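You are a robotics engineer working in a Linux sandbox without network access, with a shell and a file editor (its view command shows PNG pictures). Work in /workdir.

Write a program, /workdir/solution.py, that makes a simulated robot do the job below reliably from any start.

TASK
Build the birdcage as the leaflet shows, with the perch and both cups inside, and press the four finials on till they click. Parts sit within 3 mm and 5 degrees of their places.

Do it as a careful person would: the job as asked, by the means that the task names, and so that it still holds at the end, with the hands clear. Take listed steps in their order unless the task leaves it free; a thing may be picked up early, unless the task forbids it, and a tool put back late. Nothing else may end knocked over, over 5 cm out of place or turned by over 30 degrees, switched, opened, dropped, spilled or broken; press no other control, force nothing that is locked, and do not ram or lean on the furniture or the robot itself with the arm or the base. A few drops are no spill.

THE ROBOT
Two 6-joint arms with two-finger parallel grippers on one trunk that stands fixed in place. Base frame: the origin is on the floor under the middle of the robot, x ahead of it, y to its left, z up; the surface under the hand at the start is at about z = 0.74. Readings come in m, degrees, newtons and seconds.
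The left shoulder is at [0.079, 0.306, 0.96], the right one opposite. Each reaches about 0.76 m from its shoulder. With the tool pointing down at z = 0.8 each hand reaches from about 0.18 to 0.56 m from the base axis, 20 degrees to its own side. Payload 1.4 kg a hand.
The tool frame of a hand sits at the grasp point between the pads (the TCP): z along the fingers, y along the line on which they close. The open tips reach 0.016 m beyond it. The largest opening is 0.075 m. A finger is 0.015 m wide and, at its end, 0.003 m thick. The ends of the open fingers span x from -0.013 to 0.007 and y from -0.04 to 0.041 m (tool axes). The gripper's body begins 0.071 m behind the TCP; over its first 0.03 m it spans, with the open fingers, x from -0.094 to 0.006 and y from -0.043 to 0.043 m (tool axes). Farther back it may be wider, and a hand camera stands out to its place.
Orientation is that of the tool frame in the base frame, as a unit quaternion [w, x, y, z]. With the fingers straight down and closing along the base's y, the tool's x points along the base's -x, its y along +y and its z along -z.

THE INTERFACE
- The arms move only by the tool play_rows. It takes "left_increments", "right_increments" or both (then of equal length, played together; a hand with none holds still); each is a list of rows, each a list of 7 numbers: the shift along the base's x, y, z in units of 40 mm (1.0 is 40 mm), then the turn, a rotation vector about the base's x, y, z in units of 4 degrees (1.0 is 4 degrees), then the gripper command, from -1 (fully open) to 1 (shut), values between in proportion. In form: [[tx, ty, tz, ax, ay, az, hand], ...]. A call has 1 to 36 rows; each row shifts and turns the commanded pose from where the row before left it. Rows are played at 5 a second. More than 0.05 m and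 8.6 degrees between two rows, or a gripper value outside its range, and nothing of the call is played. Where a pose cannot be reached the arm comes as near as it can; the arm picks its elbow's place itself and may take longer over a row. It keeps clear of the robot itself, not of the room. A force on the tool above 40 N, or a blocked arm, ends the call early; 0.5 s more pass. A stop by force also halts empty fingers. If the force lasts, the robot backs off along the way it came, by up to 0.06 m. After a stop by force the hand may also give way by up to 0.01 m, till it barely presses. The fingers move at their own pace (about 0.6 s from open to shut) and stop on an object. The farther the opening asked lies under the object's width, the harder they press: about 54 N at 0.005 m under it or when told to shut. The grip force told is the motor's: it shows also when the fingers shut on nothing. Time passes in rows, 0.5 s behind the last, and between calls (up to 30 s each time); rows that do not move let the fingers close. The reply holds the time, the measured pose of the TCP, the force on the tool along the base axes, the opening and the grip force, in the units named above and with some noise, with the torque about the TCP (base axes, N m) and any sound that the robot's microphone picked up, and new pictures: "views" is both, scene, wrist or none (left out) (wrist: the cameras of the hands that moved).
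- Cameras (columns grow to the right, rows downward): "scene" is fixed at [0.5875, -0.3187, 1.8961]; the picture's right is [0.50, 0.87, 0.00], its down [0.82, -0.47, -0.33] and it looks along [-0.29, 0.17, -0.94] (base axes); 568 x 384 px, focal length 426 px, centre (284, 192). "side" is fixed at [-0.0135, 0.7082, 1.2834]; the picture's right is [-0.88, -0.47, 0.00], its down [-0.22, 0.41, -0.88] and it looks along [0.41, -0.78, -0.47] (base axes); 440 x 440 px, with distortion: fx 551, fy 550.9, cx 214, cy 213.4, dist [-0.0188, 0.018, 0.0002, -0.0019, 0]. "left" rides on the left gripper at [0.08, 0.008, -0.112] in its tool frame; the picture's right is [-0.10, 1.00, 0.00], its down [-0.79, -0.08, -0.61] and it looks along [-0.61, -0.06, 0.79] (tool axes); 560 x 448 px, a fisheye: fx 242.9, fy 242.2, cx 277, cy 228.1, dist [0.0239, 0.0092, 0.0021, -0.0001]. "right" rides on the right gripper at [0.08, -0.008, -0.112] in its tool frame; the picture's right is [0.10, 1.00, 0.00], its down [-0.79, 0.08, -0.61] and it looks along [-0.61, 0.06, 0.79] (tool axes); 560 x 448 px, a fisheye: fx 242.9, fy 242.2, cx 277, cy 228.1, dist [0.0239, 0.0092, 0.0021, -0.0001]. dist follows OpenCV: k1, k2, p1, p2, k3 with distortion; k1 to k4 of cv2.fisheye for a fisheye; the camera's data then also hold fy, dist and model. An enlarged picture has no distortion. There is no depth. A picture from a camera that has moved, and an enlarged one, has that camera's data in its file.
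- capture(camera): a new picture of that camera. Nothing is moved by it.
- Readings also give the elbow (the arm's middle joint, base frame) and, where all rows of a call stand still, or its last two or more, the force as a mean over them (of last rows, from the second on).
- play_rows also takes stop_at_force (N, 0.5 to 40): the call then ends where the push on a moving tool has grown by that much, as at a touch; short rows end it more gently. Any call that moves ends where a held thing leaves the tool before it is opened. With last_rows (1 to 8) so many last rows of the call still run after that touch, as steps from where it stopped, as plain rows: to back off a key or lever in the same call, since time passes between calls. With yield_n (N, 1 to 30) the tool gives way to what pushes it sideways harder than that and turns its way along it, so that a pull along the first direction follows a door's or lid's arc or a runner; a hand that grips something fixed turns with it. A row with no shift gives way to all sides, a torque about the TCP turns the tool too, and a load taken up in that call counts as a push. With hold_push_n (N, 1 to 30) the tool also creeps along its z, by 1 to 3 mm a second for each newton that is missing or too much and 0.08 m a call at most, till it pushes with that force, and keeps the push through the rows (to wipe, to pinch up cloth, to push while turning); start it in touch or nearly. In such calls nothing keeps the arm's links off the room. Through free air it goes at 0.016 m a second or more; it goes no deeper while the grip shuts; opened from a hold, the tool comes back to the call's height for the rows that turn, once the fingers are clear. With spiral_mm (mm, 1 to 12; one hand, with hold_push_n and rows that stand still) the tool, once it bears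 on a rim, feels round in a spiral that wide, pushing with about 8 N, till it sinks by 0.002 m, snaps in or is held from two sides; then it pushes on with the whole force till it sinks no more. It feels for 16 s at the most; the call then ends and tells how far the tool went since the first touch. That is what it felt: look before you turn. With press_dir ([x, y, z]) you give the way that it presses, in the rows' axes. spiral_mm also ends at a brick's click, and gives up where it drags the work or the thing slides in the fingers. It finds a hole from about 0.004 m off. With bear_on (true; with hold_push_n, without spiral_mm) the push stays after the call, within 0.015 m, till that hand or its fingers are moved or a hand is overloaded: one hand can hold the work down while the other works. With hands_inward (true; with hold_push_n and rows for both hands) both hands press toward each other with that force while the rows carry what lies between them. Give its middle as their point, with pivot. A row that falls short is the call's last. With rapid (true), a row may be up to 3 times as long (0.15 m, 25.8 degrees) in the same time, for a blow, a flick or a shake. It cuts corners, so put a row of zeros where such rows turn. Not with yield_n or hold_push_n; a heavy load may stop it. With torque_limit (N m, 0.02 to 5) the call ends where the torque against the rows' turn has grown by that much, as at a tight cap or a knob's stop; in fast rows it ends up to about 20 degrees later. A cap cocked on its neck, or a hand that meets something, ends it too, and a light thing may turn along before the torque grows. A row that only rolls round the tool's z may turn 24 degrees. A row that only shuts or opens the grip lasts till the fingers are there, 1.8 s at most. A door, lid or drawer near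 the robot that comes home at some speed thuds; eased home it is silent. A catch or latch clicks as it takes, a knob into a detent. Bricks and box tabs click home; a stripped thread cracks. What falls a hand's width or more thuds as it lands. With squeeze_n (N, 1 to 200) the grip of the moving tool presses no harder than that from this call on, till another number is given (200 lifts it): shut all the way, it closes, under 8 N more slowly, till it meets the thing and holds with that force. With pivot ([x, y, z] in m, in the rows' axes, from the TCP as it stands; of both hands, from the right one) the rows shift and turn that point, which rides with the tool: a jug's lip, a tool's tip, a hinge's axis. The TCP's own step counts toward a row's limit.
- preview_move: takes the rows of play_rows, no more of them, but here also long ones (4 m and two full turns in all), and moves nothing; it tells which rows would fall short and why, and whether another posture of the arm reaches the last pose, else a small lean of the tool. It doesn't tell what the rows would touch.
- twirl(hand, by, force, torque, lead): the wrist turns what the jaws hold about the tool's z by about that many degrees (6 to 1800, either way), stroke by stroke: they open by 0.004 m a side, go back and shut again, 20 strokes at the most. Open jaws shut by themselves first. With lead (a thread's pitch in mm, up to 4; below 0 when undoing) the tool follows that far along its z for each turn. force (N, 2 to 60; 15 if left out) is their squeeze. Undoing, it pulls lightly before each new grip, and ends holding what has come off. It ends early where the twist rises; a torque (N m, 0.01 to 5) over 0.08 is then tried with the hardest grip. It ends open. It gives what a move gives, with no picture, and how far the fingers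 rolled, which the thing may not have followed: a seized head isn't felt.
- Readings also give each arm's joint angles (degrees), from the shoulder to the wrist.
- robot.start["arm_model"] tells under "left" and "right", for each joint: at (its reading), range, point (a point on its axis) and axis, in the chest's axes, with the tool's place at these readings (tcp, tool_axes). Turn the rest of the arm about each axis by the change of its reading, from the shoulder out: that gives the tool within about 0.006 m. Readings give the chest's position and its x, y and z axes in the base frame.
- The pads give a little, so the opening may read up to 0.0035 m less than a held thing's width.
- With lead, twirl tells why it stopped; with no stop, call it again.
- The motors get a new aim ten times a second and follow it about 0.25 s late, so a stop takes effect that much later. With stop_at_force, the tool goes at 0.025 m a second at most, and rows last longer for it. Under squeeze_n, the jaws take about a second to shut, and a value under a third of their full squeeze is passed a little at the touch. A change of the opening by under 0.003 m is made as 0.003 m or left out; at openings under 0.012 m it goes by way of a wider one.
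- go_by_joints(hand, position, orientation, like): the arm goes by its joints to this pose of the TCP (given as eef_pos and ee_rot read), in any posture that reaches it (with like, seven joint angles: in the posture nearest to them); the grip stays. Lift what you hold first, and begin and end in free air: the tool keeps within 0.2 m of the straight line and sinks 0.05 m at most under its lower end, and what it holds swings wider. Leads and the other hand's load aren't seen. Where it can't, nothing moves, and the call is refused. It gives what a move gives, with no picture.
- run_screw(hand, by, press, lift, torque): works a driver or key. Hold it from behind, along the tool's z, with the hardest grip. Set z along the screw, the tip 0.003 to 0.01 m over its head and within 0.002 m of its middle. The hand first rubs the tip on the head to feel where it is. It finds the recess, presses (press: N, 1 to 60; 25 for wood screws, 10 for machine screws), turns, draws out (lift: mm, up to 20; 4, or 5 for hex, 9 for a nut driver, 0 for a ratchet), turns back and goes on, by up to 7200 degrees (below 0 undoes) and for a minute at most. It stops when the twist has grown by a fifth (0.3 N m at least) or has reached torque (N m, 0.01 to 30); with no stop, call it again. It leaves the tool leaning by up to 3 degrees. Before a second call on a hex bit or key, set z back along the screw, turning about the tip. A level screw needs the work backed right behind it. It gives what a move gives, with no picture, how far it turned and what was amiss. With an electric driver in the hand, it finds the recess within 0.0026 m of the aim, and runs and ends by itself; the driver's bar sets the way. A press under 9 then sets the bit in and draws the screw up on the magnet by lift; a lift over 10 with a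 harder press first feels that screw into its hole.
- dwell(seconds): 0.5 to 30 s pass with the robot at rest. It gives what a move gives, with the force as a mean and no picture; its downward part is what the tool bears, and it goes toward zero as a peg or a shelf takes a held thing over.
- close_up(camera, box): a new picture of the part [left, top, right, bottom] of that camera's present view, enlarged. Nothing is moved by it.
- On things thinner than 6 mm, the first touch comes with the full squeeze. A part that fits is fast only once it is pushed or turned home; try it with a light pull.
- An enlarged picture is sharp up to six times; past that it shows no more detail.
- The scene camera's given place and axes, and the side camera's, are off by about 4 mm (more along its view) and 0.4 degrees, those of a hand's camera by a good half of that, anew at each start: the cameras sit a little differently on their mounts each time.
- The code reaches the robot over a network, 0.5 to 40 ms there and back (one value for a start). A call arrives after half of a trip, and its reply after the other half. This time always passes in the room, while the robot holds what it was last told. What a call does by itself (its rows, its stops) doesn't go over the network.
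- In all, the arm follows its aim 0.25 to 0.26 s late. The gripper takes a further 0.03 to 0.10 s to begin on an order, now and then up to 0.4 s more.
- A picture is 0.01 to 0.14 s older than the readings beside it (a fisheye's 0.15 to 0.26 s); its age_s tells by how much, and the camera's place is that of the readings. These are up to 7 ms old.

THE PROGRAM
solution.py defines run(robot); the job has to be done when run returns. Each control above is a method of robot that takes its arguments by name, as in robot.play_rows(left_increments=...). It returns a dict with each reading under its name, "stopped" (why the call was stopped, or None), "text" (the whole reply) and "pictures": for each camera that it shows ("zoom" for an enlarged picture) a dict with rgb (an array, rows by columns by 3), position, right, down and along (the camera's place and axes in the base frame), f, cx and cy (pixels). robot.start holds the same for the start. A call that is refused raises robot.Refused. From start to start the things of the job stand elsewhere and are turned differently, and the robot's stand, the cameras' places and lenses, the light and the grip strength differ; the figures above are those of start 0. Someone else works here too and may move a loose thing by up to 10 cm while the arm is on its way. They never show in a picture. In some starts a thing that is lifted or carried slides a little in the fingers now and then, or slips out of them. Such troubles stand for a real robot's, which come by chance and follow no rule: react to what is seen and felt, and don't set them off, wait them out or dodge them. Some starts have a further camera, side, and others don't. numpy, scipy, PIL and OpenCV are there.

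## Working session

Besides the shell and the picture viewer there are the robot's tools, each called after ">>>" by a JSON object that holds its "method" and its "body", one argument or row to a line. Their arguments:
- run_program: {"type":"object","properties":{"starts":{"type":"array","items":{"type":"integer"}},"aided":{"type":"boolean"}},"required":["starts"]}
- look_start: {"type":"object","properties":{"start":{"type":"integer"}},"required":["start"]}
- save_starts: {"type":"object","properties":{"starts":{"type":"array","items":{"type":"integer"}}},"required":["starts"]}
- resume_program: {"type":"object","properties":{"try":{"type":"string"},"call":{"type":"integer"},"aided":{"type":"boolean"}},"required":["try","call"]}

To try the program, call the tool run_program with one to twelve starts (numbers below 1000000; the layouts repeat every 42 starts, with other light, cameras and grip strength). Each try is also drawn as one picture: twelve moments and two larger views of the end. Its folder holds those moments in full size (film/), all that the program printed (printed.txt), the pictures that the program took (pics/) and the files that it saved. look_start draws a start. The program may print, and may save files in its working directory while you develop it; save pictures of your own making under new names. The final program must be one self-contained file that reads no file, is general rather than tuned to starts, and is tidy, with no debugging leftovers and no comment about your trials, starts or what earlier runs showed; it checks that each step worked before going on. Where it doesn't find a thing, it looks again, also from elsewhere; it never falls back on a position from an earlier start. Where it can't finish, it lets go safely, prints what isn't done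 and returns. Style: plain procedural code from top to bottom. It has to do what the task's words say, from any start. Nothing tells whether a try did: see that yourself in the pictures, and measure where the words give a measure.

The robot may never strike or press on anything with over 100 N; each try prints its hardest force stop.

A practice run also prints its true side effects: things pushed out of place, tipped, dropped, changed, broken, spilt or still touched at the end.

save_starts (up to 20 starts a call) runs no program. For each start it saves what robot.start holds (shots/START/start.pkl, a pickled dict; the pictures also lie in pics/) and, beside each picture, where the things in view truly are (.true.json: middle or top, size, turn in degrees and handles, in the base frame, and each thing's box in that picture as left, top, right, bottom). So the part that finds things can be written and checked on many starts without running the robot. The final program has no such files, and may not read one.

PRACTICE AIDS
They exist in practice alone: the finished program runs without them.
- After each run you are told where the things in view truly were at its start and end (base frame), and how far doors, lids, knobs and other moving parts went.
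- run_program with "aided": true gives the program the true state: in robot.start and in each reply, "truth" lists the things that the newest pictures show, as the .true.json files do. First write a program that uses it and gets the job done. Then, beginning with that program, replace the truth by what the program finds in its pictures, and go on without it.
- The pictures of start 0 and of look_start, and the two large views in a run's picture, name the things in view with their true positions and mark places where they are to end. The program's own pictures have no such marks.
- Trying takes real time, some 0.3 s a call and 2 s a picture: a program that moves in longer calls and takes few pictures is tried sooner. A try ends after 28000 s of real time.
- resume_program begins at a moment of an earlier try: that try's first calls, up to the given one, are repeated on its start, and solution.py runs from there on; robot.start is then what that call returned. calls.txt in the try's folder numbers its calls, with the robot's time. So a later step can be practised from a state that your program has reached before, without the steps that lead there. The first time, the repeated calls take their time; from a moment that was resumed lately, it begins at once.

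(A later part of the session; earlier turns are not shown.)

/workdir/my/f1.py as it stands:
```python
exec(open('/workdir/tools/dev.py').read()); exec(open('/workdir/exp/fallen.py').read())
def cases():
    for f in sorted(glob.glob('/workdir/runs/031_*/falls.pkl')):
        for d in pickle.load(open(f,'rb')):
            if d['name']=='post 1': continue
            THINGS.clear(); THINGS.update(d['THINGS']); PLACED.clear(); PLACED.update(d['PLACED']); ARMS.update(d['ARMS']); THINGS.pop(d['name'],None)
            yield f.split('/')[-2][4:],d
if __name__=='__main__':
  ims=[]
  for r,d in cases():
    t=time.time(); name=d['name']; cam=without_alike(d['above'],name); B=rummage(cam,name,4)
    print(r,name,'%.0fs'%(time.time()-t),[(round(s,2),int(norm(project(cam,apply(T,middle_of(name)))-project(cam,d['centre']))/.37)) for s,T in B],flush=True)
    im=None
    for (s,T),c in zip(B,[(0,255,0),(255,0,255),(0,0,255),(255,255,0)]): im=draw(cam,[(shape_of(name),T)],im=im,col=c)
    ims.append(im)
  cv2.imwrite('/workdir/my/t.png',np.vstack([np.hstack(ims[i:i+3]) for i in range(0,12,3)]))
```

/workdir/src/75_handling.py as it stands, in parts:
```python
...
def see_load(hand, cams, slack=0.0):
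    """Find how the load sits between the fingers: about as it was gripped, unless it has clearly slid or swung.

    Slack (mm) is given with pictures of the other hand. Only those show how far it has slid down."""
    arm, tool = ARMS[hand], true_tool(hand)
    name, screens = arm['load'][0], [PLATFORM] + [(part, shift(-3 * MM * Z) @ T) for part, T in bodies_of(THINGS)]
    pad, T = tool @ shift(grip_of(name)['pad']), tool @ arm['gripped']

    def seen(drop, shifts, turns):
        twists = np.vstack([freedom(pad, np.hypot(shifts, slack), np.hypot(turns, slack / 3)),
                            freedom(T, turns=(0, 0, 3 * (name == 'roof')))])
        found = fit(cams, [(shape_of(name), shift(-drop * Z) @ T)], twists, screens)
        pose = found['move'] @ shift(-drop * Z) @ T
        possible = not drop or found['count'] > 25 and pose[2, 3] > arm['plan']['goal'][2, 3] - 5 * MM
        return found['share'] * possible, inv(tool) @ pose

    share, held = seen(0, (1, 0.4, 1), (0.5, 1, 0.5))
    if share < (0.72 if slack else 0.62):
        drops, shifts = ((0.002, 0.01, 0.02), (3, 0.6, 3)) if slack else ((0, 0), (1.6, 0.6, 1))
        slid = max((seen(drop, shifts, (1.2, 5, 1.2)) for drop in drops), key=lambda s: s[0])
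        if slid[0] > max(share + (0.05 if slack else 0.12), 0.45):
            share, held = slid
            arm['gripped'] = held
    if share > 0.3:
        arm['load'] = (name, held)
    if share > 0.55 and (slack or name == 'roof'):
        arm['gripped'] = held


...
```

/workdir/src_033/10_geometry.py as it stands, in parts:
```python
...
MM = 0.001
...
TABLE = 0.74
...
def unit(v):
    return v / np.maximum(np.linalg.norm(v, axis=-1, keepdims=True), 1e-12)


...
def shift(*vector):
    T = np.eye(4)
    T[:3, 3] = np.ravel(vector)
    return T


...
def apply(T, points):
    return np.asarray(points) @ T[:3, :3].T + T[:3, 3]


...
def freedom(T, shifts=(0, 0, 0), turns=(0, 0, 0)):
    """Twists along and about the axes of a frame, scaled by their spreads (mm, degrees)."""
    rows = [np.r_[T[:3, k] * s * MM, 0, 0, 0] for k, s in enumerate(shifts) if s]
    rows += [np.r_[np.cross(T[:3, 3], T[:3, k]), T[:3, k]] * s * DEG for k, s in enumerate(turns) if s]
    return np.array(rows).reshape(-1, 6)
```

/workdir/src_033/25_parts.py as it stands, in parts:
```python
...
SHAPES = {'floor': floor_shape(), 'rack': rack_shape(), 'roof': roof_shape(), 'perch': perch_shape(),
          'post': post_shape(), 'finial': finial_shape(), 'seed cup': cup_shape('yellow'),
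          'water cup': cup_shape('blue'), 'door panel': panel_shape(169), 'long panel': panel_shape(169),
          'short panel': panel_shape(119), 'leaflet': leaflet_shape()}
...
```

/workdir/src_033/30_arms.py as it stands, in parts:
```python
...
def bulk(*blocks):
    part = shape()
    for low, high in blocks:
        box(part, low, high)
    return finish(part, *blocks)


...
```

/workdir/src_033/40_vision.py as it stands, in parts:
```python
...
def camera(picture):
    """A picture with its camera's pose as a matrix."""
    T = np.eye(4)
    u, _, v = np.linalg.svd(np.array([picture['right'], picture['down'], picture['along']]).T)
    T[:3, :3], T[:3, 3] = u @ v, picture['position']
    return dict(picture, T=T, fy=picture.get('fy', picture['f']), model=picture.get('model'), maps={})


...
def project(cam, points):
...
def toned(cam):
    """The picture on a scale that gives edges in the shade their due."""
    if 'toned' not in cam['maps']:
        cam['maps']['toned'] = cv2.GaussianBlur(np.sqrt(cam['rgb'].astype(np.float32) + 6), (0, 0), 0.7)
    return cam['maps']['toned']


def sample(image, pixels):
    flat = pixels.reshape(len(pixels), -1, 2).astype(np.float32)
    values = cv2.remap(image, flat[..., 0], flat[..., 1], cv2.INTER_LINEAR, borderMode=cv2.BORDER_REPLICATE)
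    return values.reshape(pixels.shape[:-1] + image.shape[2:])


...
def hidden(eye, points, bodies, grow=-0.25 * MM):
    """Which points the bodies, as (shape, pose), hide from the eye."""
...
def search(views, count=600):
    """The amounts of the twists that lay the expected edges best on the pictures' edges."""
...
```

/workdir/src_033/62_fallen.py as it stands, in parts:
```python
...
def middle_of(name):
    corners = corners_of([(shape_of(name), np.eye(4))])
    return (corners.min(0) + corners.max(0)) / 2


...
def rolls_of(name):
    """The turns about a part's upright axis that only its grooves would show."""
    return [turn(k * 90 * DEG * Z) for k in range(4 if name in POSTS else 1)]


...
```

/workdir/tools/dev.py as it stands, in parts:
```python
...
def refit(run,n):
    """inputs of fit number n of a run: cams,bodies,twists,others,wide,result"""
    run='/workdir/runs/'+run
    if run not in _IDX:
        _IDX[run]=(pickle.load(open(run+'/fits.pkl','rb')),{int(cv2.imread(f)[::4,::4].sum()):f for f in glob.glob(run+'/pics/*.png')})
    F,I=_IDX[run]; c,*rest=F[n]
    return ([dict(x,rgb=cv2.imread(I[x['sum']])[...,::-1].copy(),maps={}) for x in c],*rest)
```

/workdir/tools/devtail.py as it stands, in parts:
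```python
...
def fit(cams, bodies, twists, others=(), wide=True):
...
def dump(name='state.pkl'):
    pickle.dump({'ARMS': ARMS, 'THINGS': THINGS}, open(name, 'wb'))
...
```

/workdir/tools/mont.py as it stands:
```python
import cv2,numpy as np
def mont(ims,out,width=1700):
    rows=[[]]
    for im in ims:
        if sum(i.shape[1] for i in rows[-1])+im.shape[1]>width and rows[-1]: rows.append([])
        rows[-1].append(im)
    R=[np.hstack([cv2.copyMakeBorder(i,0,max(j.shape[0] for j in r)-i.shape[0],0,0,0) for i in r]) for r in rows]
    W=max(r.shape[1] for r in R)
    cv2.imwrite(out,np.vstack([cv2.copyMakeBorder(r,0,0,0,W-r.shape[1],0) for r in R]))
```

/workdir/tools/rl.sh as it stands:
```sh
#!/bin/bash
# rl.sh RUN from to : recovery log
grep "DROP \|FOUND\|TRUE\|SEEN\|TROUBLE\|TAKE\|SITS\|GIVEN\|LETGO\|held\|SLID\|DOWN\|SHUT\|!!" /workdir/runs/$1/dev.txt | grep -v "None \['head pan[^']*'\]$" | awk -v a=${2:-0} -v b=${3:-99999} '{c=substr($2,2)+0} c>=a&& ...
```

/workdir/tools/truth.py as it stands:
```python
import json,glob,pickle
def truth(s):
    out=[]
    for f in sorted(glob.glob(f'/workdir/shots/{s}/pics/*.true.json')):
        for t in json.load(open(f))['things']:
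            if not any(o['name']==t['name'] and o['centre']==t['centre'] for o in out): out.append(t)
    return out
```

View /workdir/my/a.png

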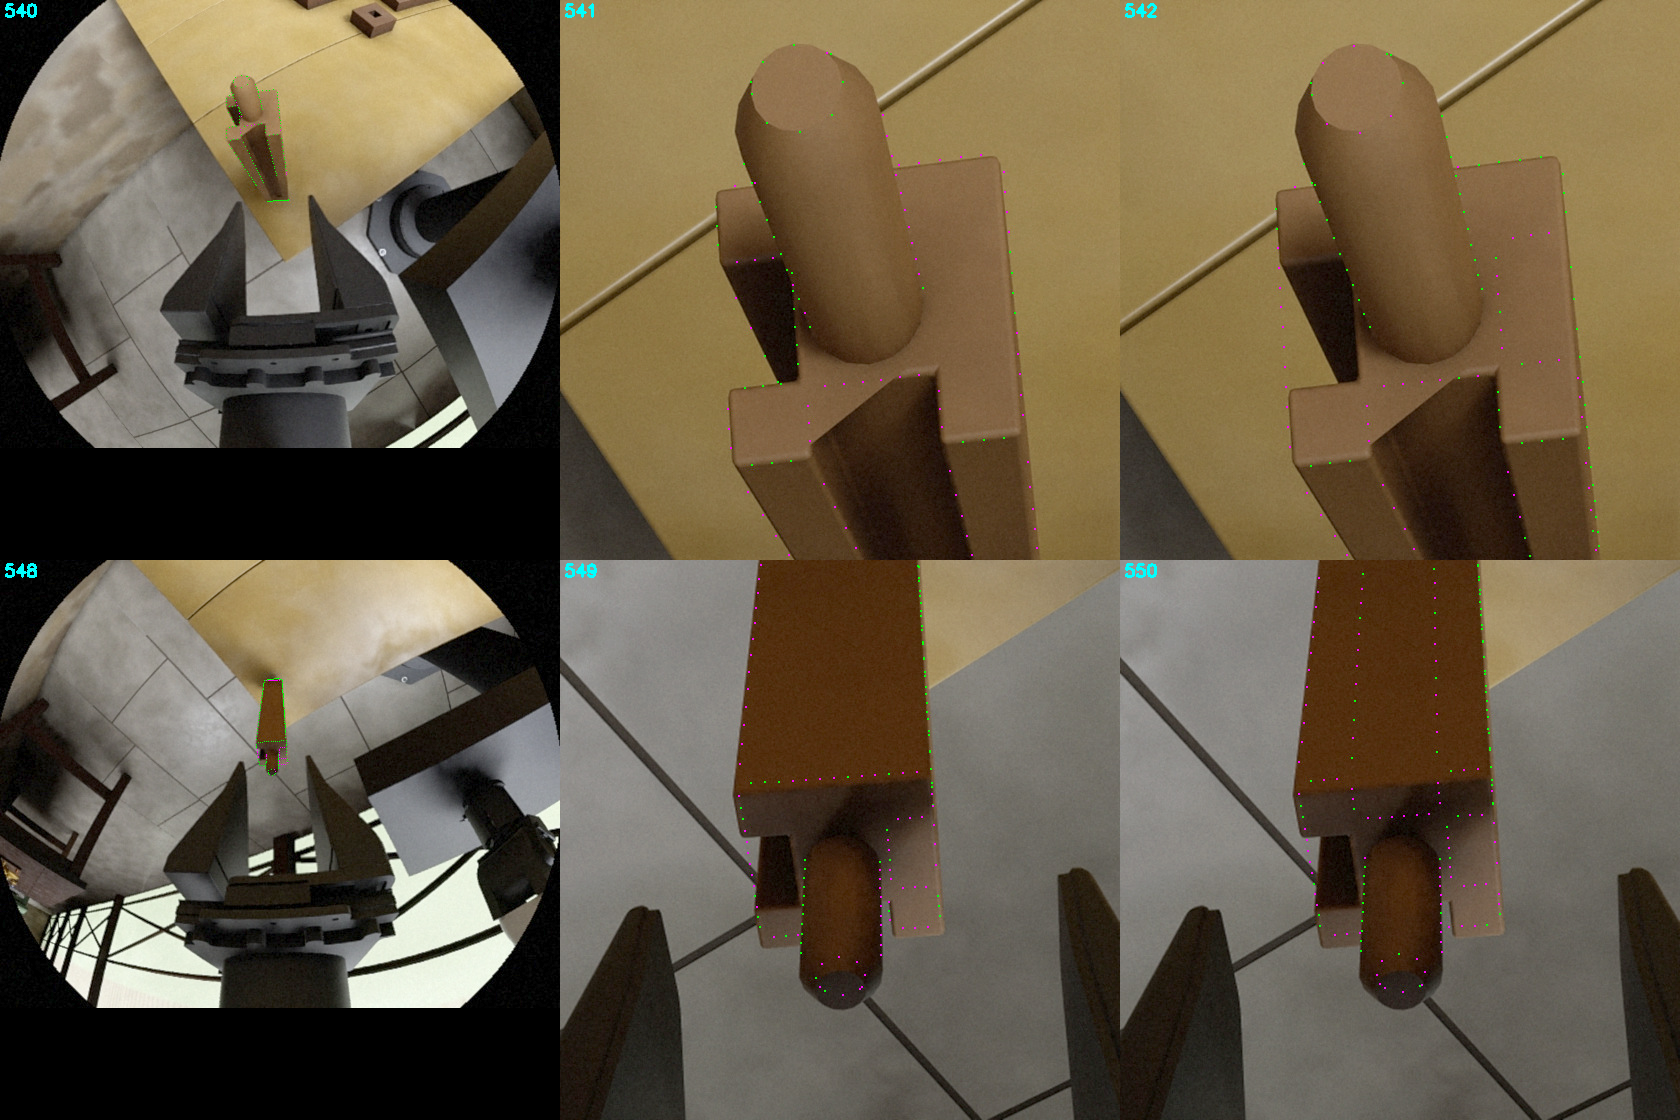

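```bash
cd /workdir; cat > my/g2.py <<'EOF'
exec(open('/workdir/tools/dev.py').read())
import re,sys
res=[]
def test(run,n,tag,truth_roll=0):
    cams,bodies,tw,others,wide,f=refit(run,n)
    T=f['move']@bodies[0][1]
    if T[2,2]<.75 or cams[0]['model']!='fisheye': return
    cam=cams[0]
    sc=[fit([cam],[(SHAPES['post'],T@r)],freedom(T@shift(middle_of('post 1')),[1.5]*3,[1.5]*3),others+[(p,f['move']@B) for p,B in bodies[1:]]) for r in rolls_of('post 1')]
    s=np.array([x['share'] for x in sc]); c=np.array([x['count'] for x in sc])
    print(run,n,tag,'x',T[:3,0].round(2),s.round(2),c,[int(np.argmax(c*(s-k))) for k in (.35,.5,.6)],int(s.argmax()),flush=True)
for run in ['030_start129','030_start132','029_start126','029_start127','030_start133']:
    L=[int(re.search(r'fit (\d+)',l).group(1)) for l in open(f'/workdir/runs/{run}/dev.txt') if "locate<see ['post']" in l]
    for n in L: test(run,n,'rack')
for run in ['034_start3','034_start131','034_start17']:
    lines=open(f'/workdir/runs/{run}/dev.txt').read().split('\n'); last=None
    for l in lines:
        m=re.search(r"fit (\d+) trace<see_fallen \['post'\]",l)
        if m and last is None: last=int(m.group(1))
        if 'SEEN' in l or 'TROUBLE' in l:
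            if last: test(run,last+3,l.split('SEEN')[-1][:22])
            last=None
EOF
time python3 my/g2.py 2>&1 | cut -c1-170
```

```text
030_start129 232 rack x [-0.01 -1.   -0.  ] [0.68 0.57 0.52 0.65] [142 177 156 122] [0, 0, 0] 0
030_start129 233 rack x [ 0.02 -1.    0.  ] [0.64 0.55 0.51 0.6 ] [125 149 133 109] [0, 0, 0] 0
030_start129 241 rack x [-0.01 -1.   -0.01] [0.75 0.84 0.81 0.73] [219 153 182 248] [3, 3, 2] 1
030_start129 242 rack x [-0.01 -1.   -0.  ] [0.77 0.82 0.8  0.77] [218 152 182 248] [3, 3, 3] 1
030_start129 252 rack x [-0.01 -1.   -0.01] [0.76 0.71 0.53 0.57] [180 209 262 232] [1, 0, 0] 0
030_start129 253 rack x [-0.02 -1.   -0.  ] [0.8  0.69 0.52 0.56] [151 182 248 219] [0, 0, 0] 0
030_start129 275 rack x [-0. -1. -0.] [0.82 0.74 0.51 0.57] [180 182 233 232] [0, 0, 0] 0
030_start129 276 rack x [-0.01 -1.   -0.  ] [0.84 0.77 0.61 0.64] [151 184 262 231] [1, 0, 0] 0
030_start132 313 rack x [ 0. -1. -0.] [0.7  0.6  0.55 0.66] [144 178 155 121] [0, 0, 0] 0
030_start132 314 rack x [ 0. -1. -0.] [0.69 0.6  0.56 0.66] [144 177 155 121] [0, 0, 0] 0
030_start132 315 rack x [ 0. -1. -0.] [0.64 0.61 0.57 0.66] [122 177 155 121] [1, 3, 3] 3
030_start132 316 rack x [ 0. -1. -0.] [0.64 0.61 0.57 0.65] [123 177 155 121] [1, 1, 3] 3
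030_start132 317 rack x [ 0.01 -1.    0.  ] [0.61 0.52 0.51 0.5 ] [160 187 160 132] [0, 0, 0] 0
030_start132 318 rack x [ 0.01 -1.    0.  ] [0.6  0.52 0.47 0.51] [159 187 160 132] [0, 0, 0] 0
030_start132 319 rack x [ 0.01 -1.   -0.  ] [0.59 0.52 0.53 0.58] [159 187 157 129] [0, 0, 0] 0
030_start132 320 rack x [ 0. -1.  0.] [0.51 0.53 0.47 0.49] [159 187 160 132] [1, 1, 1] 1
030_start132 330 rack x [-0. -1. -0.] [0.76 0.8  0.78 0.75] [217 151 182 248] [3, 3, 3] 1
030_start132 331 rack x [ 0. -1. -0.] [0.63 0.6  0.65 0.67] [217 179 210 248] [3, 3, 3] 3
030_start132 332 rack x [ 0. -1. -0.] [0.62 0.6  0.64 0.66] [217 179 210 248] [3, 3, 3] 3
030_start132 333 rack x [ 0.02 -1.   -0.  ] [0.62 0.51 0.55 0.67] [217 151 179 248] [3, 3, 3] 3
030_start132 334 rack x [ 0.01 -1.   -0.  ] [0.62 0.52 0.64 0.66] [217 151 210 248] [3, 3, 3] 3
030_start132 346 rack x [ 0. -1.  0.] [0.7  0.74 0.72 0.65] [218 151 182 219] [0, 0, 0] 1
030_start132 347 rack x [-0.02 -1.   -0.  ] [0.75 0.64 0.61 0.72] [202 144 145 201] [0, 0, 0] 0
030_start132 355 rack x [-0. -1. -0.] [0.85 0.78 0.57 0.59] [180 209 262 233] [1, 0, 0] 0
030_start132 356 rack x [ 0. -1. -0.] [0.87 0.77 0.56 0.6 ] [179 209 262 232] [0, 0, 0] 0
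029_start126 188 rack x [-0.   -1.   -0.01] [0.72 0.59 0.57 0.72] [126 166 166 126] [0, 0, 0] 0
029_start126 189 rack x [ 0.02 -1.    0.  ] [0.75 0.59 0.54 0.71] [128 154 137 112] [0, 0, 0] 0
029_start126 197 rack x [ 0.   -1.   -0.01] [0.72 0.77 0.8  0.74] [217 152 183 248] [3, 3, 2] 2
029_start126 198 rack x [-0.01 -1.    0.  ] [0.67 0.74 0.74 0.67] [229 179 179 229] [3, 1, 1] 1
029_start126 221 rack x [ 0. -1. -0.] [0.81 0.79 0.73 0.77] [145 132 161 165] [3, 0, 0] 0
029_start126 222 rack x [ 0. -1. -0.] [0.72 0.67 0.67 0.68] [124 104 118 138] [3, 0, 0] 0
029_start126 230 rack x [ 0. -1. -0.] [0.82 0.76 0.53 0.57] [180 209 248 233] [1, 0, 0] 0
029_start126 231 rack x [ 0.01 -1.   -0.  ] [0.83 0.8  0.57 0.57] [179 181 248 232] [0, 0, 0] 0
029_start127 205 rack x [ 0.01 -1.   -0.  ] [0.79 0.65 0.59 0.73] [120 152 151 119] [0, 0, 0] 0
029_start127 206 rack x [ 0.01 -1.   -0.  ] [0.78 0.63 0.57 0.72] [126 151 135 110] [0, 0, 0] 0
029_start127 216 rack x [ 0.01 -1.   -0.01] [0.77 0.86 0.84 0.77] [218 152 182 248] [3, 3, 2] 1
029_start127 217 rack x [-0.01 -1.    0.  ] [0.75 0.82 0.83 0.76] [224 180 210 262] [3, 2, 2] 2
029_start127 227 rack x [ 0. -1. -0.] [0.77 0.82 0.79 0.72] [233 152 181 262] [0, 0, 0] 1
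029_start127 228 rack x [-0.01 -1.   -0.  ] [0.71 0.75 0.76 0.68] [218 151 182 248] [3, 2, 2] 2
029_start127 236 rack x [ 0.   -1.   -0.01] [0.9  0.82 0.59 0.62] [180 209 262 233] [0, 0, 0] 0
029_start127 237 rack x [ 0.01 -1.    0.  ] [0.91 0.86 0.64 0.65] [179 209 262 232] [1, 1, 0] 0
030_start133 216 rack x [ 0.01 -1.   -0.  ] [0.79 0.67 0.57 0.69] [166 205 175 138] [0, 0, 0] 0
030_start133 217 rack x [ 0. -1.  0.] [0.59 0.53 0.49 0.54] [130 158 140 112] [0, 0, 0] 0
030_start133 225 rack x [ 0.   -1.   -0.01] [0.82 0.82 0.81 0.81] [146 127 157 176] [3, 3, 3] 1
030_start133 226 rack x [ 0. -1. -0.] [0.39 0.35 0.39 0.42] [108  97 106 117] [3, 3, 3] 3
030_start133 227 rack x [ 0. -1. -0.] [0.39 0.41 0.39 0.42] [108 119 106 117] [3, 3, 3] 3
030_start133 228 rack x [ 0. -1. -0.] [0.39 0.36 0.4  0.42] [108  97 106 117] [3, 3, 3] 3
030_start133 229 rack x [ 0. -1. -0.] [0.39 0.41 0.46 0.42] [108 106 130 117] [2, 2, 2] 2
030_start133 237 rack x [ 0.01 -1.   -0.  ] [0.8  0.82 0.78 0.78] [220 152 181 248] [3, 3, 0] 1
030_start133 238 rack x [-0.02 -1.   -0.  ] [0.85 0.79 0.73 0.82] [218 152 152 218] [0, 0, 0] 0
030_start133 248 rack x [ 0. -1. -0.] [0.9  0.77 0.57 0.66] [181 210 262 233] [0, 0, 0] 0
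030_start133 249 rack x [-0.02 -1.   -0.  ] [0.92 0.85 0.65 0.69] [169 210 262 232] [1, 1, 0] 0
034_start3 402  post 4 turned 1.2 [30 x [-0.48  0.87  0.01] [0.74 0.69 0.65 0.71] [121 139 140 123] [1, 0, 0] 0
034_start3 410  post 4 turned 0.7 [30 x [-0.5   0.87  0.  ] [0.88 0.83 0.72 0.78] [300 270 217 247] [0, 0, 0] 0
034_start3 418  post 4 turned 0.4 [30 x [-0.5   0.87 -0.  ] [0.87 0.83 0.76 0.81] [302 271 218 249] [0, 0, 0] 0
034_start3 540  post 1 turned 90.3 [2 x [ 0.49  0.87 -0.01] [0.91 0.81 0.79 0.89] [187 206 168 147] [0, 0, 0] 0
034_start3 548  post 1 turned 1.3 [26 x [-0.86  0.51 -0.01] [0.75 0.64 0.64 0.77] [245 298 269 216] [0, 0, 0] 3
034_start3 556  post 1 turned 1.6 [25 x [-0.87  0.49 -0.01] [0.71 0.6  0.57 0.69] [247 300 270 217] [0, 0, 0] 0
034_start131 385  post 1 turned 89.8 [3 x [ 0.29 -0.96 -0.02] [0.82 0.67 0.6  0.77] [245 298 269 216] [0, 0, 0] 0
034_start131 393  post 1 turned 90.0 [3 x [-0.96 -0.29  0.  ] [0.64 0.81 0.72 0.58] [242 199 200 243] [1, 1, 1] 1
034_start131 401  post 1 turned 0.5 [31 x [ 0.29 -0.96 -0.01] [0.75 0.72 0.57 0.58] [216 245 298 269] [1, 1, 0] 0
034_start131 409  post 1 turned 0.2 [31 x [ 0.29 -0.96 -0.  ] [0.78 0.75 0.61 0.62] [217 247 300 270] [1, 1, 0] 0
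034_start131 536 1003.4 #681 TROUBLE th x [ 0.51 -0.86 -0.03] [0.35 0.44 0.34 0.26] [174 206 260 228] [1, 1, 1] 1
034_start17 335  575.5 #341 TROUBLE th x [-0.01  1.   -0.  ] [0.29 0.26 0.4  0.41] [257 225 176 208] [3, 2, 2] 3
034_start17 488  post 1 turned 89.6 [3 x [-0.87  0.49  0.01] [0.77 0.79 0.84 0.82] [205 190 174 189] [3, 3, 2] 2
034_start17 496  post 1 turned 1.2 [30 x [0.48 0.88 0.  ] [0.87 0.83 0.78 0.83] [300 270 218 248] [0, 0, 0] 0
034_start17 504  post 1 turned 0.8 [30 x [0.47 0.88 0.  ] [0.82 0.8  0.72 0.76] [300 270 218 247] [0, 0, 0] 0
034_start17 696  post 4 turned 1.6 [26 x [-0.03  1.   -0.01] [0.85 0.84 0.83 0.85] [236 210 183 209] [0, 0, 0] 3
034_start17 704  post 4 turned 1.0 [26 x [-0.01  1.   -0.  ] [0.82 0.67 0.61 0.77] [248 300 270 218] [0, 0, 0] 0
034_start17 712  post 4 turned 0.9 [26 x [-0.02  1.   -0.01] [0.87 0.7  0.63 0.81] [248 300 270 218] [0, 0, 0] 0
real	1m26.260s
user	1m31.970s
sys	0m4.618s
```

```bash
cd /workdir; grep -n "def bulk" -A8 src/*.py | head -14; cat > my/g3.py <<'EOF'
exec(open('/workdir/tools/dev.py').read())
import re,sys
data=[]
def keep(run,n,tag):
    cams,bodies,tw,others,wide,f=refit(run,n)
    T=f['move']@bodies[0][1]
    if cams[0]['model']!='fisheye' or f['share']<.4: return
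    data.append((run,n,tag,cams[0],T,others+[(p,f['move']@B) for p,B in bodies[1:]]))
for run in ['030_start129','030_start132','029_start126','029_start127','030_start133','029_start128','029_start182','028_start125','028_start151','027_start121','027_start122']:
    L=[int(re.search(r'fit (\d+)',l).group(1)) for l in open(f'/workdir/runs/{run}/dev.txt') if "locate<see ['post']" in l]
    for n in L:
        if n-1 not in L or n-2 not in L: keep(run,n,'rack')
for run in ['034_start3','034_start131','034_start17','034_start9']:
    lines=open(f'/workdir/runs/{run}/dev.txt').read().split('\n'); last=None
    for l in lines:
        m=re.search(r"fit (\d+) trace<see_fallen \['post'\]",l)
        if m and last is None: last=int(m.group(1))
        if 'SEEN' in l or 'TROUBLE' in l:
            if last: keep(run,last+3,l.split('SEEN')[-1][:22])
            last=None
pickle.dump(data,open('/workdir/my/rolls.pkl','wb')); print(len(data))
EOF
time python3 my/g3.py
cat > my/g4.py <<'EOF'
exec(open('/workdir/tools/dev.py').read())
data=pickle.load(open('/workdir/my/rolls.pkl','rb'))
def contrasts(cam,T,screens):
    eye=cam['T'][:3,3]; out=[]
    whole=(bulk(((-10,-10,0),(10,10,130)),((-5,-5,130),(5,5,151))),T)
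    for roll in rolls_of('post 1'):
        row=[]
        for rows,normal in (([(10,z) for z in range(45,130,8)],X),([(x,130) for x in (7,8,9)],Z)):
            P=apply(T@roll,np.array([[(x,y,z) for y in (-7.2,-2.8,0,2.8,7.2)] for x,z in rows])*MM)
            ok=~hidden(eye,P.reshape(-1,3),[whole]+screens+cam['screens']).reshape(-1,5).any(1)
            face=unit(eye-P[:,2])@(T@roll)[:3,:3]@normal
            ok&=face>.15
            v=np.log(sample(toned(cam),project(cam,P))).mean(-1)
            flank=v[:,[0,4]]
            d=np.maximum(flank.min(1)[:,None]-v[:,1:4],v[:,1:4]-flank.max(1)[:,None]).max(1)
            row.append(np.median(d[ok]) if ok.any() else np.nan)
        out.append(row)
    return np.array(out)
for run,n,tag,cam,T,others in data:
    c=contrasts(cam,T,others)
    print(run,n,tag,'up %.1f'%T[2,2],' | '.join(' '.join('  . ' if np.isnan(x) else '%4.0f'%(100*x) for x in r) for r in c))
EOF
python3 my/g4.py | cut -c1-140
```

```text
src/30_arms.py:112:def bulk(*blocks):
src/30_arms.py-113-    part = shape()
src/30_arms.py-114-    for low, high in blocks:
src/30_arms.py-115-        box(part, low, high)
src/30_arms.py-116-    return finish(part, *blocks)
src/30_arms.py-117-
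src/30_arms.py-118-
src/30_arms.py-119-TABLE_TOP = (bulk(((-500, -2000, 0), (2000, 2000, TABLE / MM))), np.eye(4))
src/30_arms.py-120-TRUNK = (bulk(((-150, -440, 807), (169, 440, 877)), ((-60, -45, 880), (50, 45, 1400))), np.eye(4))
144
030_start129 232 rack up 1.0   .    .  |   .    48 |    2    5 |   .    -2
030_start129 233 rack up 1.0   .    .  |   .    34 |    1    1 |   .    13
030_start129 241 rack up 1.0   56   71 |   .    57 |   .    .  |   .    -4
030_start129 242 rack up 1.0   61   30 |   .    59 |   .    .  |   .     2
030_start129 252 rack up 1.0   .    24 |   .    .  |   .    -5 |    1    3
030_start129 253 rack up 1.0   .    38 |   .    .  |   .    -4 |    1    9
030_start129 275 rack up 1.0   .    24 |   .    .  |   .    -3 |    1    5
030_start129 276 rack up 1.0   .    21 |   .    .  |   .    -6 |    0    0
030_start132 313 rack up 1.0   .    .  |   .    12 |    6   -6 |   .    -7
030_start132 314 rack up 1.0   .    .  |   .    12 |    6   -6 |   .    -7
030_start132 330 rack up 1.0   61   51 |   .    14 |   .    .  |   .    -9
030_start132 331 rack up 1.0   63   26 |   .    -2 |   .    .  |   .     2
030_start132 346 rack up 1.0   64   59 |   .    21 |   .    .  |   .     0
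030_start132 347 rack up 1.0   73   28 |   .    34 |   .    .  |   .     3
030_start132 355 rack up 1.0   .    21 |   .    .  |   .    -2 |    1    1
030_start132 356 rack up 1.0   .    17 |   .    .  |   .    -2 |    1   -1
029_start126 188 rack up 1.0   .    .  |   .    44 |    2   12 |   .   -13
029_start126 189 rack up 1.0   .    .  |   .    25 |    2    3 |   .    25
029_start126 197 rack up 1.0   70   51 |   .    20 |   .    .  |   .    -4
029_start126 198 rack up 1.0   69    9 |   .    32 |   .    .  |   .     3
029_start126 221 rack up 1.0   74   89 |   .    27 |   .    .  |   .    -4
029_start126 222 rack up 1.0   73   43 |   .     3 |   .    .  |   .   -11
029_start126 230 rack up 1.0   .    16 |   .    .  |   .    -2 |   -0    4
029_start126 231 rack up 1.0   .    22 |   .    .  |   .    -2 |   -0    1
029_start127 205 rack up 1.0   .    .  |   .    44 |    1    1 |   .    -9
029_start127 206 rack up 1.0   .    .  |   .    20 |    1    7 |   .    -6
029_start127 216 rack up 1.0   66   46 |   .    30 |   .    .  |   .    -6
029_start127 217 rack up 1.0   67   -4 |   .    29 |   .    .  |   .     1
029_start127 227 rack up 1.0   65   61 |   .    11 |   .    .  |   .    -5
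029_start127 228 rack up 1.0   69   18 |   .     8 |   .    .  |   .    -3
029_start127 236 rack up 1.0   .    20 |   .    .  |   .    -1 |    2    4
029_start127 237 rack up 1.0   .    17 |   .    .  |   .    -3 |    1    2
030_start133 216 rack up 1.0   .    .  |   .    68 |    6    1 |   .     4
030_start133 217 rack up 1.0   .    .  |   .     4 |    6    4 |   .     0
030_start133 225 rack up 1.0   58   49 |   .    46 |   .    .  |   .    -0
030_start133 237 rack up 1.0   50   58 |   .    17 |   .    .  |   .    -7
030_start133 238 rack up 1.0   55   38 |   .    -4 |   .    .  |   .     8
030_start133 248 rack up 1.0   .    37 |   .    .  |   .    -4 |    1    5
030_start133 249 rack up 1.0   .    26 |   .    .  |   .    -2 |    1    4
029_start128 213 rack up 1.0   .    .  |   .    25 |    0    3 |   .    11
029_start128 214 rack up 1.0   .    .  |   .     2 |    0    3 |   .    -5
029_start128 225 rack up 1.0   64   45 |   .    14 |   .    .  |   .     2
029_start128 226 rack up 1.0   64  -21 |   .    11 |   .    .  |   .     2
029_start128 234 rack up 1.0   .    29 |   .    .  |   .    -1 |    0    5
029_start128 235 rack up 1.0   .    16 |   .    .  |   .     1 |    1    3
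029_start128 243 rack up 1.0   .    11 |   .    .  |   .    -3 |   -1    6
029_start128 244 rack up 1.0   .     5 |   .    .  |   .     1 |   -1    2
029_start182 262 rack up 1.0   40   80 |   .    36 |   .    .  |   .    -4
029_start182 263 rack up 1.0   49   86 |   .     0 |   .    .  |   .   -15
029_start182 271 rack up 1.0   58   47 |   .    51 |   .    .  |   .     0
029_start182 272 rack up 1.0   53   17 |   .    29 |   .    .  |   .    -3
029_start182 284 rack up 1.0   59   56 |   .    59 |   .    .  |   .    -5
029_start182 285 rack up 1.0   57   36 |   .    50 |   .    .  |   .    -3
029_start182 295 rack up 1.0   .    24 |   .    .  |   .    -3 |    0    2
029_start182 296 rack up 1.0   .    25 |   .    .  |   .    -4 |   -0    6
028_start125 204 rack up 1.0   .    .  |   .    41 |   -0    7 |   .    -0
028_start125 205 rack up 1.0   .    .  |   .    44 |    1    2 |   .     6
028_start125 215 rack up 1.0   .    38 |   .    34 |   .    .  |   .    -2
028_start125 216 rack up 1.0   .    .  |   .    .  |   .    .  |   .    -1
028_start125 236 rack up 1.0   61   68 |   .    54 |   .    .  |   .    -8
028_start125 237 rack up 1.0   64   -1 |   .    26 |   .    .  |   .     3
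028_start125 245 rack up 1.0   43   82 |   .    32 |   .    .  |   .    -5
028_start125 246 rack up 1.0   49   92 |   .    12 |   .    .  |   .   -18
028_start151 229 rack up 1.0   .    .  |   .    30 |    1    2 |   .     3
028_start151 230 rack up 1.0   .    .  |   .    -5 |   -0    8 |   .    -2
028_start151 240 rack up 1.0   50   31 |   .    50 |   .    .  |   .     1
028_start151 241 rack up 1.0   50   22 |   .    48 |   .    .  |   .    -2
028_start151 251 rack up 1.0   .    30 |   .    .  |   .    -1 |    1    3
028_start151 252 rack up 1.0   .    40 |   .    .  |   .    -3 |    1    8
028_start151 262 rack up 1.0   .    29 |   .    .  |   .    -3 |    1    1
028_start151 263 rack up 1.0   .    22 |   .    .  |   .    -8 |   -0    3
027_start121 283 rack up 1.0   .    .  |   .    52 |    7    7 |   .    -7
027_start121 284 rack up 1.0   .    .  |   .    14 |    3   -1 |   .     7
027_start121 292 rack up 1.0   61   37 |   .    53 |   .    .  |   .     1
027_start121 293 rack up 1.0   53    1 |   .     2 |   .    .  |   .   -10
027_start121 305 rack up 1.0   .    38 |   .    .  |   .    -4 |   -0    3
027_start121 306 rack up 1.0   .    25 |   .    .  |   .    -5 |    1    4
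027_start121 316 rack up 1.0   .    31 |   .    .  |   .    -3 |    1    4
027_start121 317 rack up 1.0   .    30 |   .    .  |   .    -5 |    1    1
027_start122 260 rack up 1.0   .    .  |   .    63 |    3   -2 |   .     4
027_start122 261 rack up 1.0   .    .  |   .    31 |    1    7 |   .    24
027_start122 269 rack up 1.0   62   31 |   .     3 |   .    .  |   .    -6
027_start122 270 rack up 1.0   61   28 |   .    -5 |   .    .  |   .    20
027_start122 290 rack up 1.0   .    22 |   .    .  |   .    -4 |    1    3
027_start122 291 rack up 1.0   .    21 |   .    .  |   .    -3 |    0    2
027_start122 314 rack up 1.0   .    17 |   .    .  |   .    -0 |    1    2
027_start122 315 rack up 1.0   .    18 |   .    .  |   .     0 |    2   10
034_start3 393  post 4 turned 2.6 [44 up -0.0   .    .  |   .     1 |   -2    3 |   .    -6
034_start3 397  post 4 turned 0.5 [44 up 0.0   .    .  |   .     4 |   -2    1 |   .    -5
034_start3 402  post 4 turned 1.2 [30 up 1.0   .    .  |   .    50 |    2   -0 |   .    34
034_start3 410  post 4 turned 0.7 [30 up 1.0   .    23 |   13   14 |   .     1 |   .    . 
034_start3 418  post 4 turned 0.4 [30 up 1.0   .    -1 |   14   -4 |   .     1 |   .    . 
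034_start3 516  post 1 turned 1.7 [22 up 0.0   .    .  |   15   .  |   .    .  |   .    . 
034_start3 520  post 1 turned 0.6 [22 up 0.0   .    .  |   16   .  |   .    .  |   .    . 
034_start3 527  post 1 turned 3.1 [29 up -0.0   .    .  |   33   .  |   .    .  |   .    . 
034_start3 531  post 1 turned 2.9 [30 up 0.0   .    64 |   40   58 |   .    -5 |   .    . 
034_start3 535  post 1 turned 2.5 [29 up -0.0   .    63 |   52   57 |   .    -2 |   .    . 
034_start3 540  post 1 turned 90.3 [2 up 1.0   .    .  |   35   54 |   .     2 |   .    . 
034_start3 548  post 1 turned 1.3 [26 up 1.0   .    .  |   .    -7 |    2    9 |   .    58
034_start3 556  post 1 turned 1.6 [25 up 1.0   .    .  |   .    -1 |    3    3 |   .    39
034_start131 385  post 1 turned 89.8 [3 up 1.0   .    .  |   .    34 |    1    8 |   .    -2
034_start131 393  post 1 turned 90.0 [3 up 1.0    1    4 |   .    35 |   .    .  |   .     0
034_start131 401  post 1 turned 0.5 [31 up 1.0   .    40 |   .    .  |   .    -2 |    0   -0
034_start131 409  post 1 turned 0.2 [31 up 1.0   .    29 |   .    .  |   .    -2 |    1    4
034_start131 527  post 4 turned 8.3 [37 up -0.3   .    .  |   .    .  |   .    .  |   -0   . 
034_start131 531  post 4 turned 1.8 [37 up -0.2   .    .  |   .    .  |   .    .  |   -1   . 
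034_start17 311  post 1 turned 3.1 [37 up 0.2   .    .  |   21   .  |   .    .  |   .    . 
034_start17 315  post 1 turned 1.8 [37 up 0.2   .    .  |   26   .  |   .    .  |   .    . 
034_start17 322  post 1 turned 3.2 [25 up 0.0   .    .  |   24   .  |   .    .  |   .    . 
034_start17 326  post 1 turned 1.9 [25 up -0.0   .    .  |   27   .  |   .    .  |   .    . 
034_start17 330  post 1 turned 0.7 [25 up -0.0   .    .  |   10   .  |   .    .  |   .    . 
034_start17 464  post 1 turned 1.6 [60 up 0.0   36   .  |   .    .  |   .    .  |   .    . 
034_start17 468  post 1 turned 0.2 [59 up 0.0   40   .  |   .    .  |   .    .  |   .    . 
034_start17 475  post 1 turned 1.9 [50 up 0.0   43   .  |   .    .  |   .    .  |   .    . 
034_start17 479  post 1 turned 0.8 [50 up 0.0   63   46 |   .    -9 |   .    .  |   .    53
034_start17 483  post 1 turned 1.0 [50 up 0.0   33   32 |   .    -7 |   .    .  |   .    49
034_start17 488  post 1 turned 89.6 [3 up 1.0   29   68 |   .     1 |   .    .  |   .    34
034_start17 496  post 1 turned 1.2 [30 up 1.0   .    21 |   40   43 |   .    -1 |   .    . 
034_start17 504  post 1 turned 0.8 [30 up 1.0   .   -16 |   61   29 |   .   -13 |   .    . 
034_start17 674  post 4 turned 1.0 [29 up 0.0   23   19 |   .     2 |   .    .  |   .     5
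034_start17 678  post 4 turned 0.6 [29 up 0.0   22   22 |   .    -2 |   .    .  |   .     3
034_start17 683  post 4 turned 0.5 [26 up 0.0   24   38 |   .    29 |   .    .  |   .    -2
034_start17 687  post 4 turned 0.6 [26 up -0.0   16   36 |   .    32 |   .    .  |   .    -4
034_start17 691  post 4 turned 1.6 [26 up 0.0   37   36 |   .    33 |   .    .  |   .    -6
034_start17 696  post 4 turned 1.6 [26 up 1.0   31   92 |   .   113 |   .    .  |   .    23
034_start17 704  post 4 turned 1.0 [26 up 1.0   .    .  |   .    57 |    2    3 |   .    -1
034_start17 712  post 4 turned 0.9 [26 up 1.0   .    .  |   .    21 |    1   11 |   .    -7
034_start9 365  post 1 turned 10.1 [3 up -1.0   .    .  |   .    .  |   .    .  |   .    . 
034_start9 369  post 1 turned 2.8 [38 up -1.0    1   .  |   .    .  |   .    .  |   .    . 
034_start9 625  post 4 turned 4.5 [24 up -0.2   .    .  |   .    .  |   .    .  |   -0   . 
034_start9 629  post 4 turned 0.4 [24 up -0.2   .    .  |   .    .  |   .    .  |   -0   . 
034_start9 636  post 4 turned 1.7 [38 up -0.0   .    .  |   .    .  |   .    .  |   -1   . 
034_start9 640  post 4 turned 1.1 [38 up -0.0   .    -0 |   .    .  |   .    17 |   -1    0
034_start9 644  post 4 turned 0.4 [38 up -0.0   .    -1 |   .    .  |   .     5 |   -0    1
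034_start9 649  post 4 turned 1.8 [34 up 1.0   .     2 |   .    .  |   .    85 |   -1    1
034_start9 657  post 4 turned 88.7 [3 up 1.0   -0    0 |   .    32 |   .    .  |   .     0
034_start9 665  post 4 turned 1.1 [34 up 1.0   .    .  |   .    51 |    1    2 |   .     3
034_start9 673  post 4 turned 1.3 [34 up 1.0   .    .  |   .    18 |    0    2 |   .     1
034_start9 678  post 4 turned 89.2 [3 up 1.0   .    .  |   .     7 |    1    1 |   .     2
034_start9 686  post 4 turned 88.0 [3 up 1.0   .    -4 |   .    .  |   .    20 |    1    7
034_start9 694  post 4 turned 1.2 [30 up 1.0   .    56 |   .    .  |   .    -1 |    1    2
034_start9 702  post 4 turned 0.5 [30 up 1.0   .    25 |   .    .  |   .    -6 |    1    3
034_start9 707  post 4 turned 4.1 [25 up 1.0   .    35 |   .    .  |   .    -3 |    0   -1
034_start9 715  post 4 turned 7.1 [25 up 1.0   .    55 |   .    .  |   .    .  |    1   -1
real	1m13.486s
user	0m54.752s
sys	0m4.944s
```

```bash
cd /workdir; grep "CHECKPOINT\|UPRIGHT" runs/034_start131/dev.txt | tail -8 | cut -c1-160; cat my/f5.py | head -30; tools/rl.sh 034_start9 479 2000 | cut -c1-170 | head -90
```

```text
1007.6 #690 CHECKPOINT post 1
1007.6 #690 UPRIGHT post 4 None
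1007.6 #690 CHECKPOINT post 1
1007.6 #690 UPRIGHT post 4 None
1007.6 #690 CHECKPOINT post 1
1007.6 #690 UPRIGHT post 4 None
1007.6 #690 CHECKPOINT post 1
1007.6 #690 UPRIGHT post 4 None
src=open('/workdir/my/f1.py').read().split("if __name__")[0].replace("; exec(open('/workdir/exp/fallen.py').read())","")
exec(src)
P={(r,n):T for r,n,T in pickle.load(open('/workdir/my/f3.pkl','rb'))}
for r,d in cases():
    name=d['name']
    if (r,name) not in P or (r,name)==('start8','perch'): continue
    T=P[r,name]; T=shift((d['centre']-apply(T,middle_of(name)))[2]*Z)@T
    THINGS[name]=T; FALLEN.clear(); FALLEN.add(name)
    for a in ARMS.values(): a['load']=None
    g=grasps_of(name,T)
    print(r,name,d['centre'].round(3),'axis',T[:3,2].round(2),'y',T[:3,1].round(2),'ngrasp',len(g),'floor',THINGS['floor'][:3,3].round(2), 'rack',THINGS['rack'][:3,3].round(2))
    for hand in ARMS:
        e=ease(hand,T@g,HOVER); ok=e>-5
        if ok.any():
            bodies = obstacles(name) if name in PANELS else obstacles()
            ro=roominess(hand,T@g[ok],HOVER,grip_of(name)['opening'],bodies)
            rt=room_for(hand,posture(hand,T@g[ok]),grip_of(name)['opening'],[TABLE_TOP])
            print('   ',hand,ok.sum(),'ease',e.max().round(2),'roomy',(ro>-5).sum(),'table room',(rt/MM).round(0)[:20])
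#479 TROUBLE the post 1 is not where it was
#486 TRUE [([221, -172, 831]), -1.0, 0), ([406, 188, 750]), 89.0, 90)]
#490 FOUND post 1 ([410, 199, 766]), 'z', [1 , -.01, -.06]), 'x', [.01, 1 , .01]))
#491 TAKE post 4 left 3.84 [-4 19 106 35 -0 -7]>[-46 44 66 54 -12 40] to [411 -38 764]/180
#500 SHUT .0191 [-1 .2 .9]
#501 held .0191 [.6 -.5 -1.3]
#502 DROP post 4 2 [355 256 952]/-103
#503 !! play_rows None ['heard: thud']
#504 TROUBLE the post 4 slipped out of the fingers
#511 TRUE [([221, -172, 831]), -1.0, 0), ([248, 225, 764]), .0, 102), ([406, 188, 750]), 89.0, 90)]
#513 FOUND post 4 ([251, 235, 773]), 'z', [-.87, -.43, -.25]), 'x', [-.43, .9 , -.06]))
#513 TAKE post 4 left 3.86 [-7 13 141 24 -7 -34]>[46 56 80 54 -15 -44] to [380 568 750]/-180
#515 SEEN post 4 turned 4.5 [248.5 230.7 766.1] z [-.867 -.437 -.239] x [-.42 .9 -.13]
#517 SEEN post 4 turned .4 [249.2 231.6 765.6] z [-.865 -.441 -.24 ] x [-.42 .9 -.13]
#521 SHUT .0191 [-.3 .3 .6]
#522 held .0191 [-.4 -.4 -2.2]
#531 DOWN [.1 -1.7 -.5] [-.9 -.4 .3] [1.4 5.2 6.9]
#531 LETGO post 4 [.1 -1.7 -.5] [-.9 -.4 .3] [1.4 5.2 6.9]
#535 SEEN post 4 turned 1.7 [380.5 500 752.6] z [.005 -1 -.028] x [-1 -.01 .01]
#535 TRUE [([221, -172, 831]), -1.0, 0), ([382, 487, 750]), -54.0, 90), ([406, 188, 750]), 89.0, 90)]
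#535 TAKE post 4 left 2.90 [22 30 129 -5 41 -63]>[62 51 95 57 -38 -52] to [340 500 754]/-150
#539 SEEN post 4 turned 1.1 [383.1 499.3 751.7] z [.002 -1 -.011] x [-1 -0 -0]
#541 SEEN post 4 turned .4 [382.8 499 750.3] z [.003 -1 -.009] x [-1 -0 .01]
#546 SHUT .0191 [.2 -.4 .8]
#547 held .0191 [.3 .3 -2.5]
#555 DOWN [1.9 -2.1 4.2] [-1.1 -.8 .6] [-2 .9 6.1]
#555 LETGO post 4 [1.9 -2.1 4.2] [-1.1 -.8 .6] [-2 .9 6.1]
#560 SEEN post 4 turned 1.8 [341.9 499.7 826.5] z [0 0 1] x [-.85 -.52 0 ]
#560 TRUE [([221, -172, 831]), -1.0, 0), ([406, 188, 750]), 89.0, 90)]
#560 TAKE post 4 left 4.00 [37 16 112 37 -2 2]>[18 30 91 50 8 -74] to [460 420 754]/-90
#565 SEEN post 4 turned 88.7 [346.6 499.7 826.2] z [0 0 1] x [.5 -.86 0 ]
#565 TROUBLE the post 4 does not lie as it seemed
#565 TAKE post 4 left 4.00 [34 17 111 48 -12 91]>[33 4 126 39 -11 60] to [300 460 754]/-30
#568 SEEN post 4 turned 1.1 [343.9 497.8 824.1] z [0 0 1] x [.5 -.86 0 ]
#570 SEEN post 4 turned 1.3 [343.7 498 823.8] z [0 0 1] x [.51 -.86 0 ]
#573 SHUT .0191 [.8 .5 1.2]
#574 held .0191 [.1 -.8 -1.3]
#580 DOWN [-.7 -.5 3.1] [-0 .2 -.2] [1.2 .6 8.2]
#580 LETGO post 4 [-.7 -.5 3.1] [-0 .2 -.2] [1.2 .6 8.2]
#585 SEEN post 4 turned 89.2 [302.9 457.7 827 ] z [0 0 1] x [-.49 -.87 0 ]
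#585 TRUE [([221, -172, 831]), -1.0, 0), ([406, 188, 750]), 89.0, 90)]
#585 TAKE post 4 left 4.00 [33 4 126 40 -10 59]>[36 -8 138 44 8 -87] to [260 420 754]/30
#588 SEEN post 4 turned 88.0 [301.4 457.2 824.3] z [0 0 1] x [.86 -.52 0 ]
#588 TROUBLE the post 4 does not lie as it seemed
#588 TAKE post 4 left 3.99 [36 4 126 35 3 -26]>[42 -2 134 34 2 -21] to [260 460 754]/-30
#591 SEEN post 4 turned 1.2 [302.2 459 826.3] z [0 0 1] x [.87 -.5 0 ]
#593 SEEN post 4 turned .5 [302.6 459.7 825.2] z [0 0 1] x [.87 -.5 0 ]
#595 SHUT .0191 [1.3 0 .1]
#596 held .0191 [-.6 .3 -1.8]
#601 DOWN [-.4 .4 6.5] [-.1 .3 .2] [1.1 .5 9.2]
#601 LETGO post 4 [-.4 .4 6.5] [-.1 .3 .2] [1.1 .5 9.2]
#606 SEEN post 4 turned 4.1 [256.5 463.1 827.3] z [0 0 1] x [.86 -.51 0 ]
#606 TRUE [([221, -172, 831]), -1.0, 0), ([255, 452, 823]), -31.0, 4), ([406, 188, 750]), 89.0, 90)]
#606 TAKE post 4 left 4.00 [43 -3 133 35 2 -19]>[20 23 103 46 8 -72] to [420 420 754]/0
#609 SEEN post 4 turned 7.1 [252.2 465.7 826.2] z [-.105 .061 .993] x [.84 -.53 .12]
#609 TRUE [([221, -172, 831]), -1.0, 0), ([251, 454, 823]), -30.0, 7), ([406, 188, 750]), 89.0, 90)]
#611 TROUBLE the post 4 is not where it was
#613 !! play_rows None ['heard: thud']
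#620 TRUE [([221, -172, 831]), -1.0, 0), ([249, 621, 10]), -126.0, 90), ([406, 188, 750]), 89.0, 90)]
#621 FOUND post 4 ([415, 264, 817]), 'z', [.1 , -.13, -.99]), 'x', [-.03, -.99, .13]))
#622 TAKE post 3 left 3.97 [-13 25 98 50 -12 73]>[-67 24 97 43 -6 20] to [231 -37 764]/-90
#629 SHUT .0191 [-2.6 0 .1]
#630 held .0191 [.3 0 -.8]
#652 LETGO post 3 [1.7 .4 -.7] [-0 .2 0 ] [-.3 -1.7 13.2]
#656 SITS post 3
#656 TROUBLE out of reach: post 1, post 4
#656 TROUBLE out of reach: post 1, post 4
#656 TROUBLE out of reach: post 1, post 4
#656 TROUBLE out of reach: post 1, post 4
#656 TROUBLE out of reach: post 1, post 4
#656 TROUBLE out of reach: post 1, post 4
#656 TROUBLE out of reach: post 1, post 4
#656 TROUBLE out of reach: post 1, post 4
```

```bash
cd /workdir; cat > my/g5.py <<'EOF'
exec(open('/workdir/tools/dev.py').read())
ims=[]
for s in [9,3,5,17,0,1,2,4,6,7,8,10]:
    st=pickle.load(open(f'/workdir/shots/{s}/start.pkl','rb'))
    cam=camera(st['pictures']['scene'])
    xs=np.arange(0.9,0.0,-0.003); ys=np.arange(0.8,-0.85,-0.003)
    P=np.array([[(x,y,TABLE) for y in ys] for x in xs])
    im=sample(cam['rgb'],project(cam,P))[...,::-1].copy()
    pt=lambda x,y:(int((0.8-y)/0.003),int((0.9-x)/0.003))
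    cv2.rectangle(im,pt(.26,-.5),pt(.54,.5),(0,0,255),1)
    cv2.putText(im,str(s),(4,16),0,.55,(255,255,0),2); ims.append(im)
cv2.imwrite('/workdir/my/a.png',np.vstack([np.hstack(ims[i:i+3]) for i in range(0,12,3)]))
EOF
python3 my/g5.py
```

```text
(no output)
```

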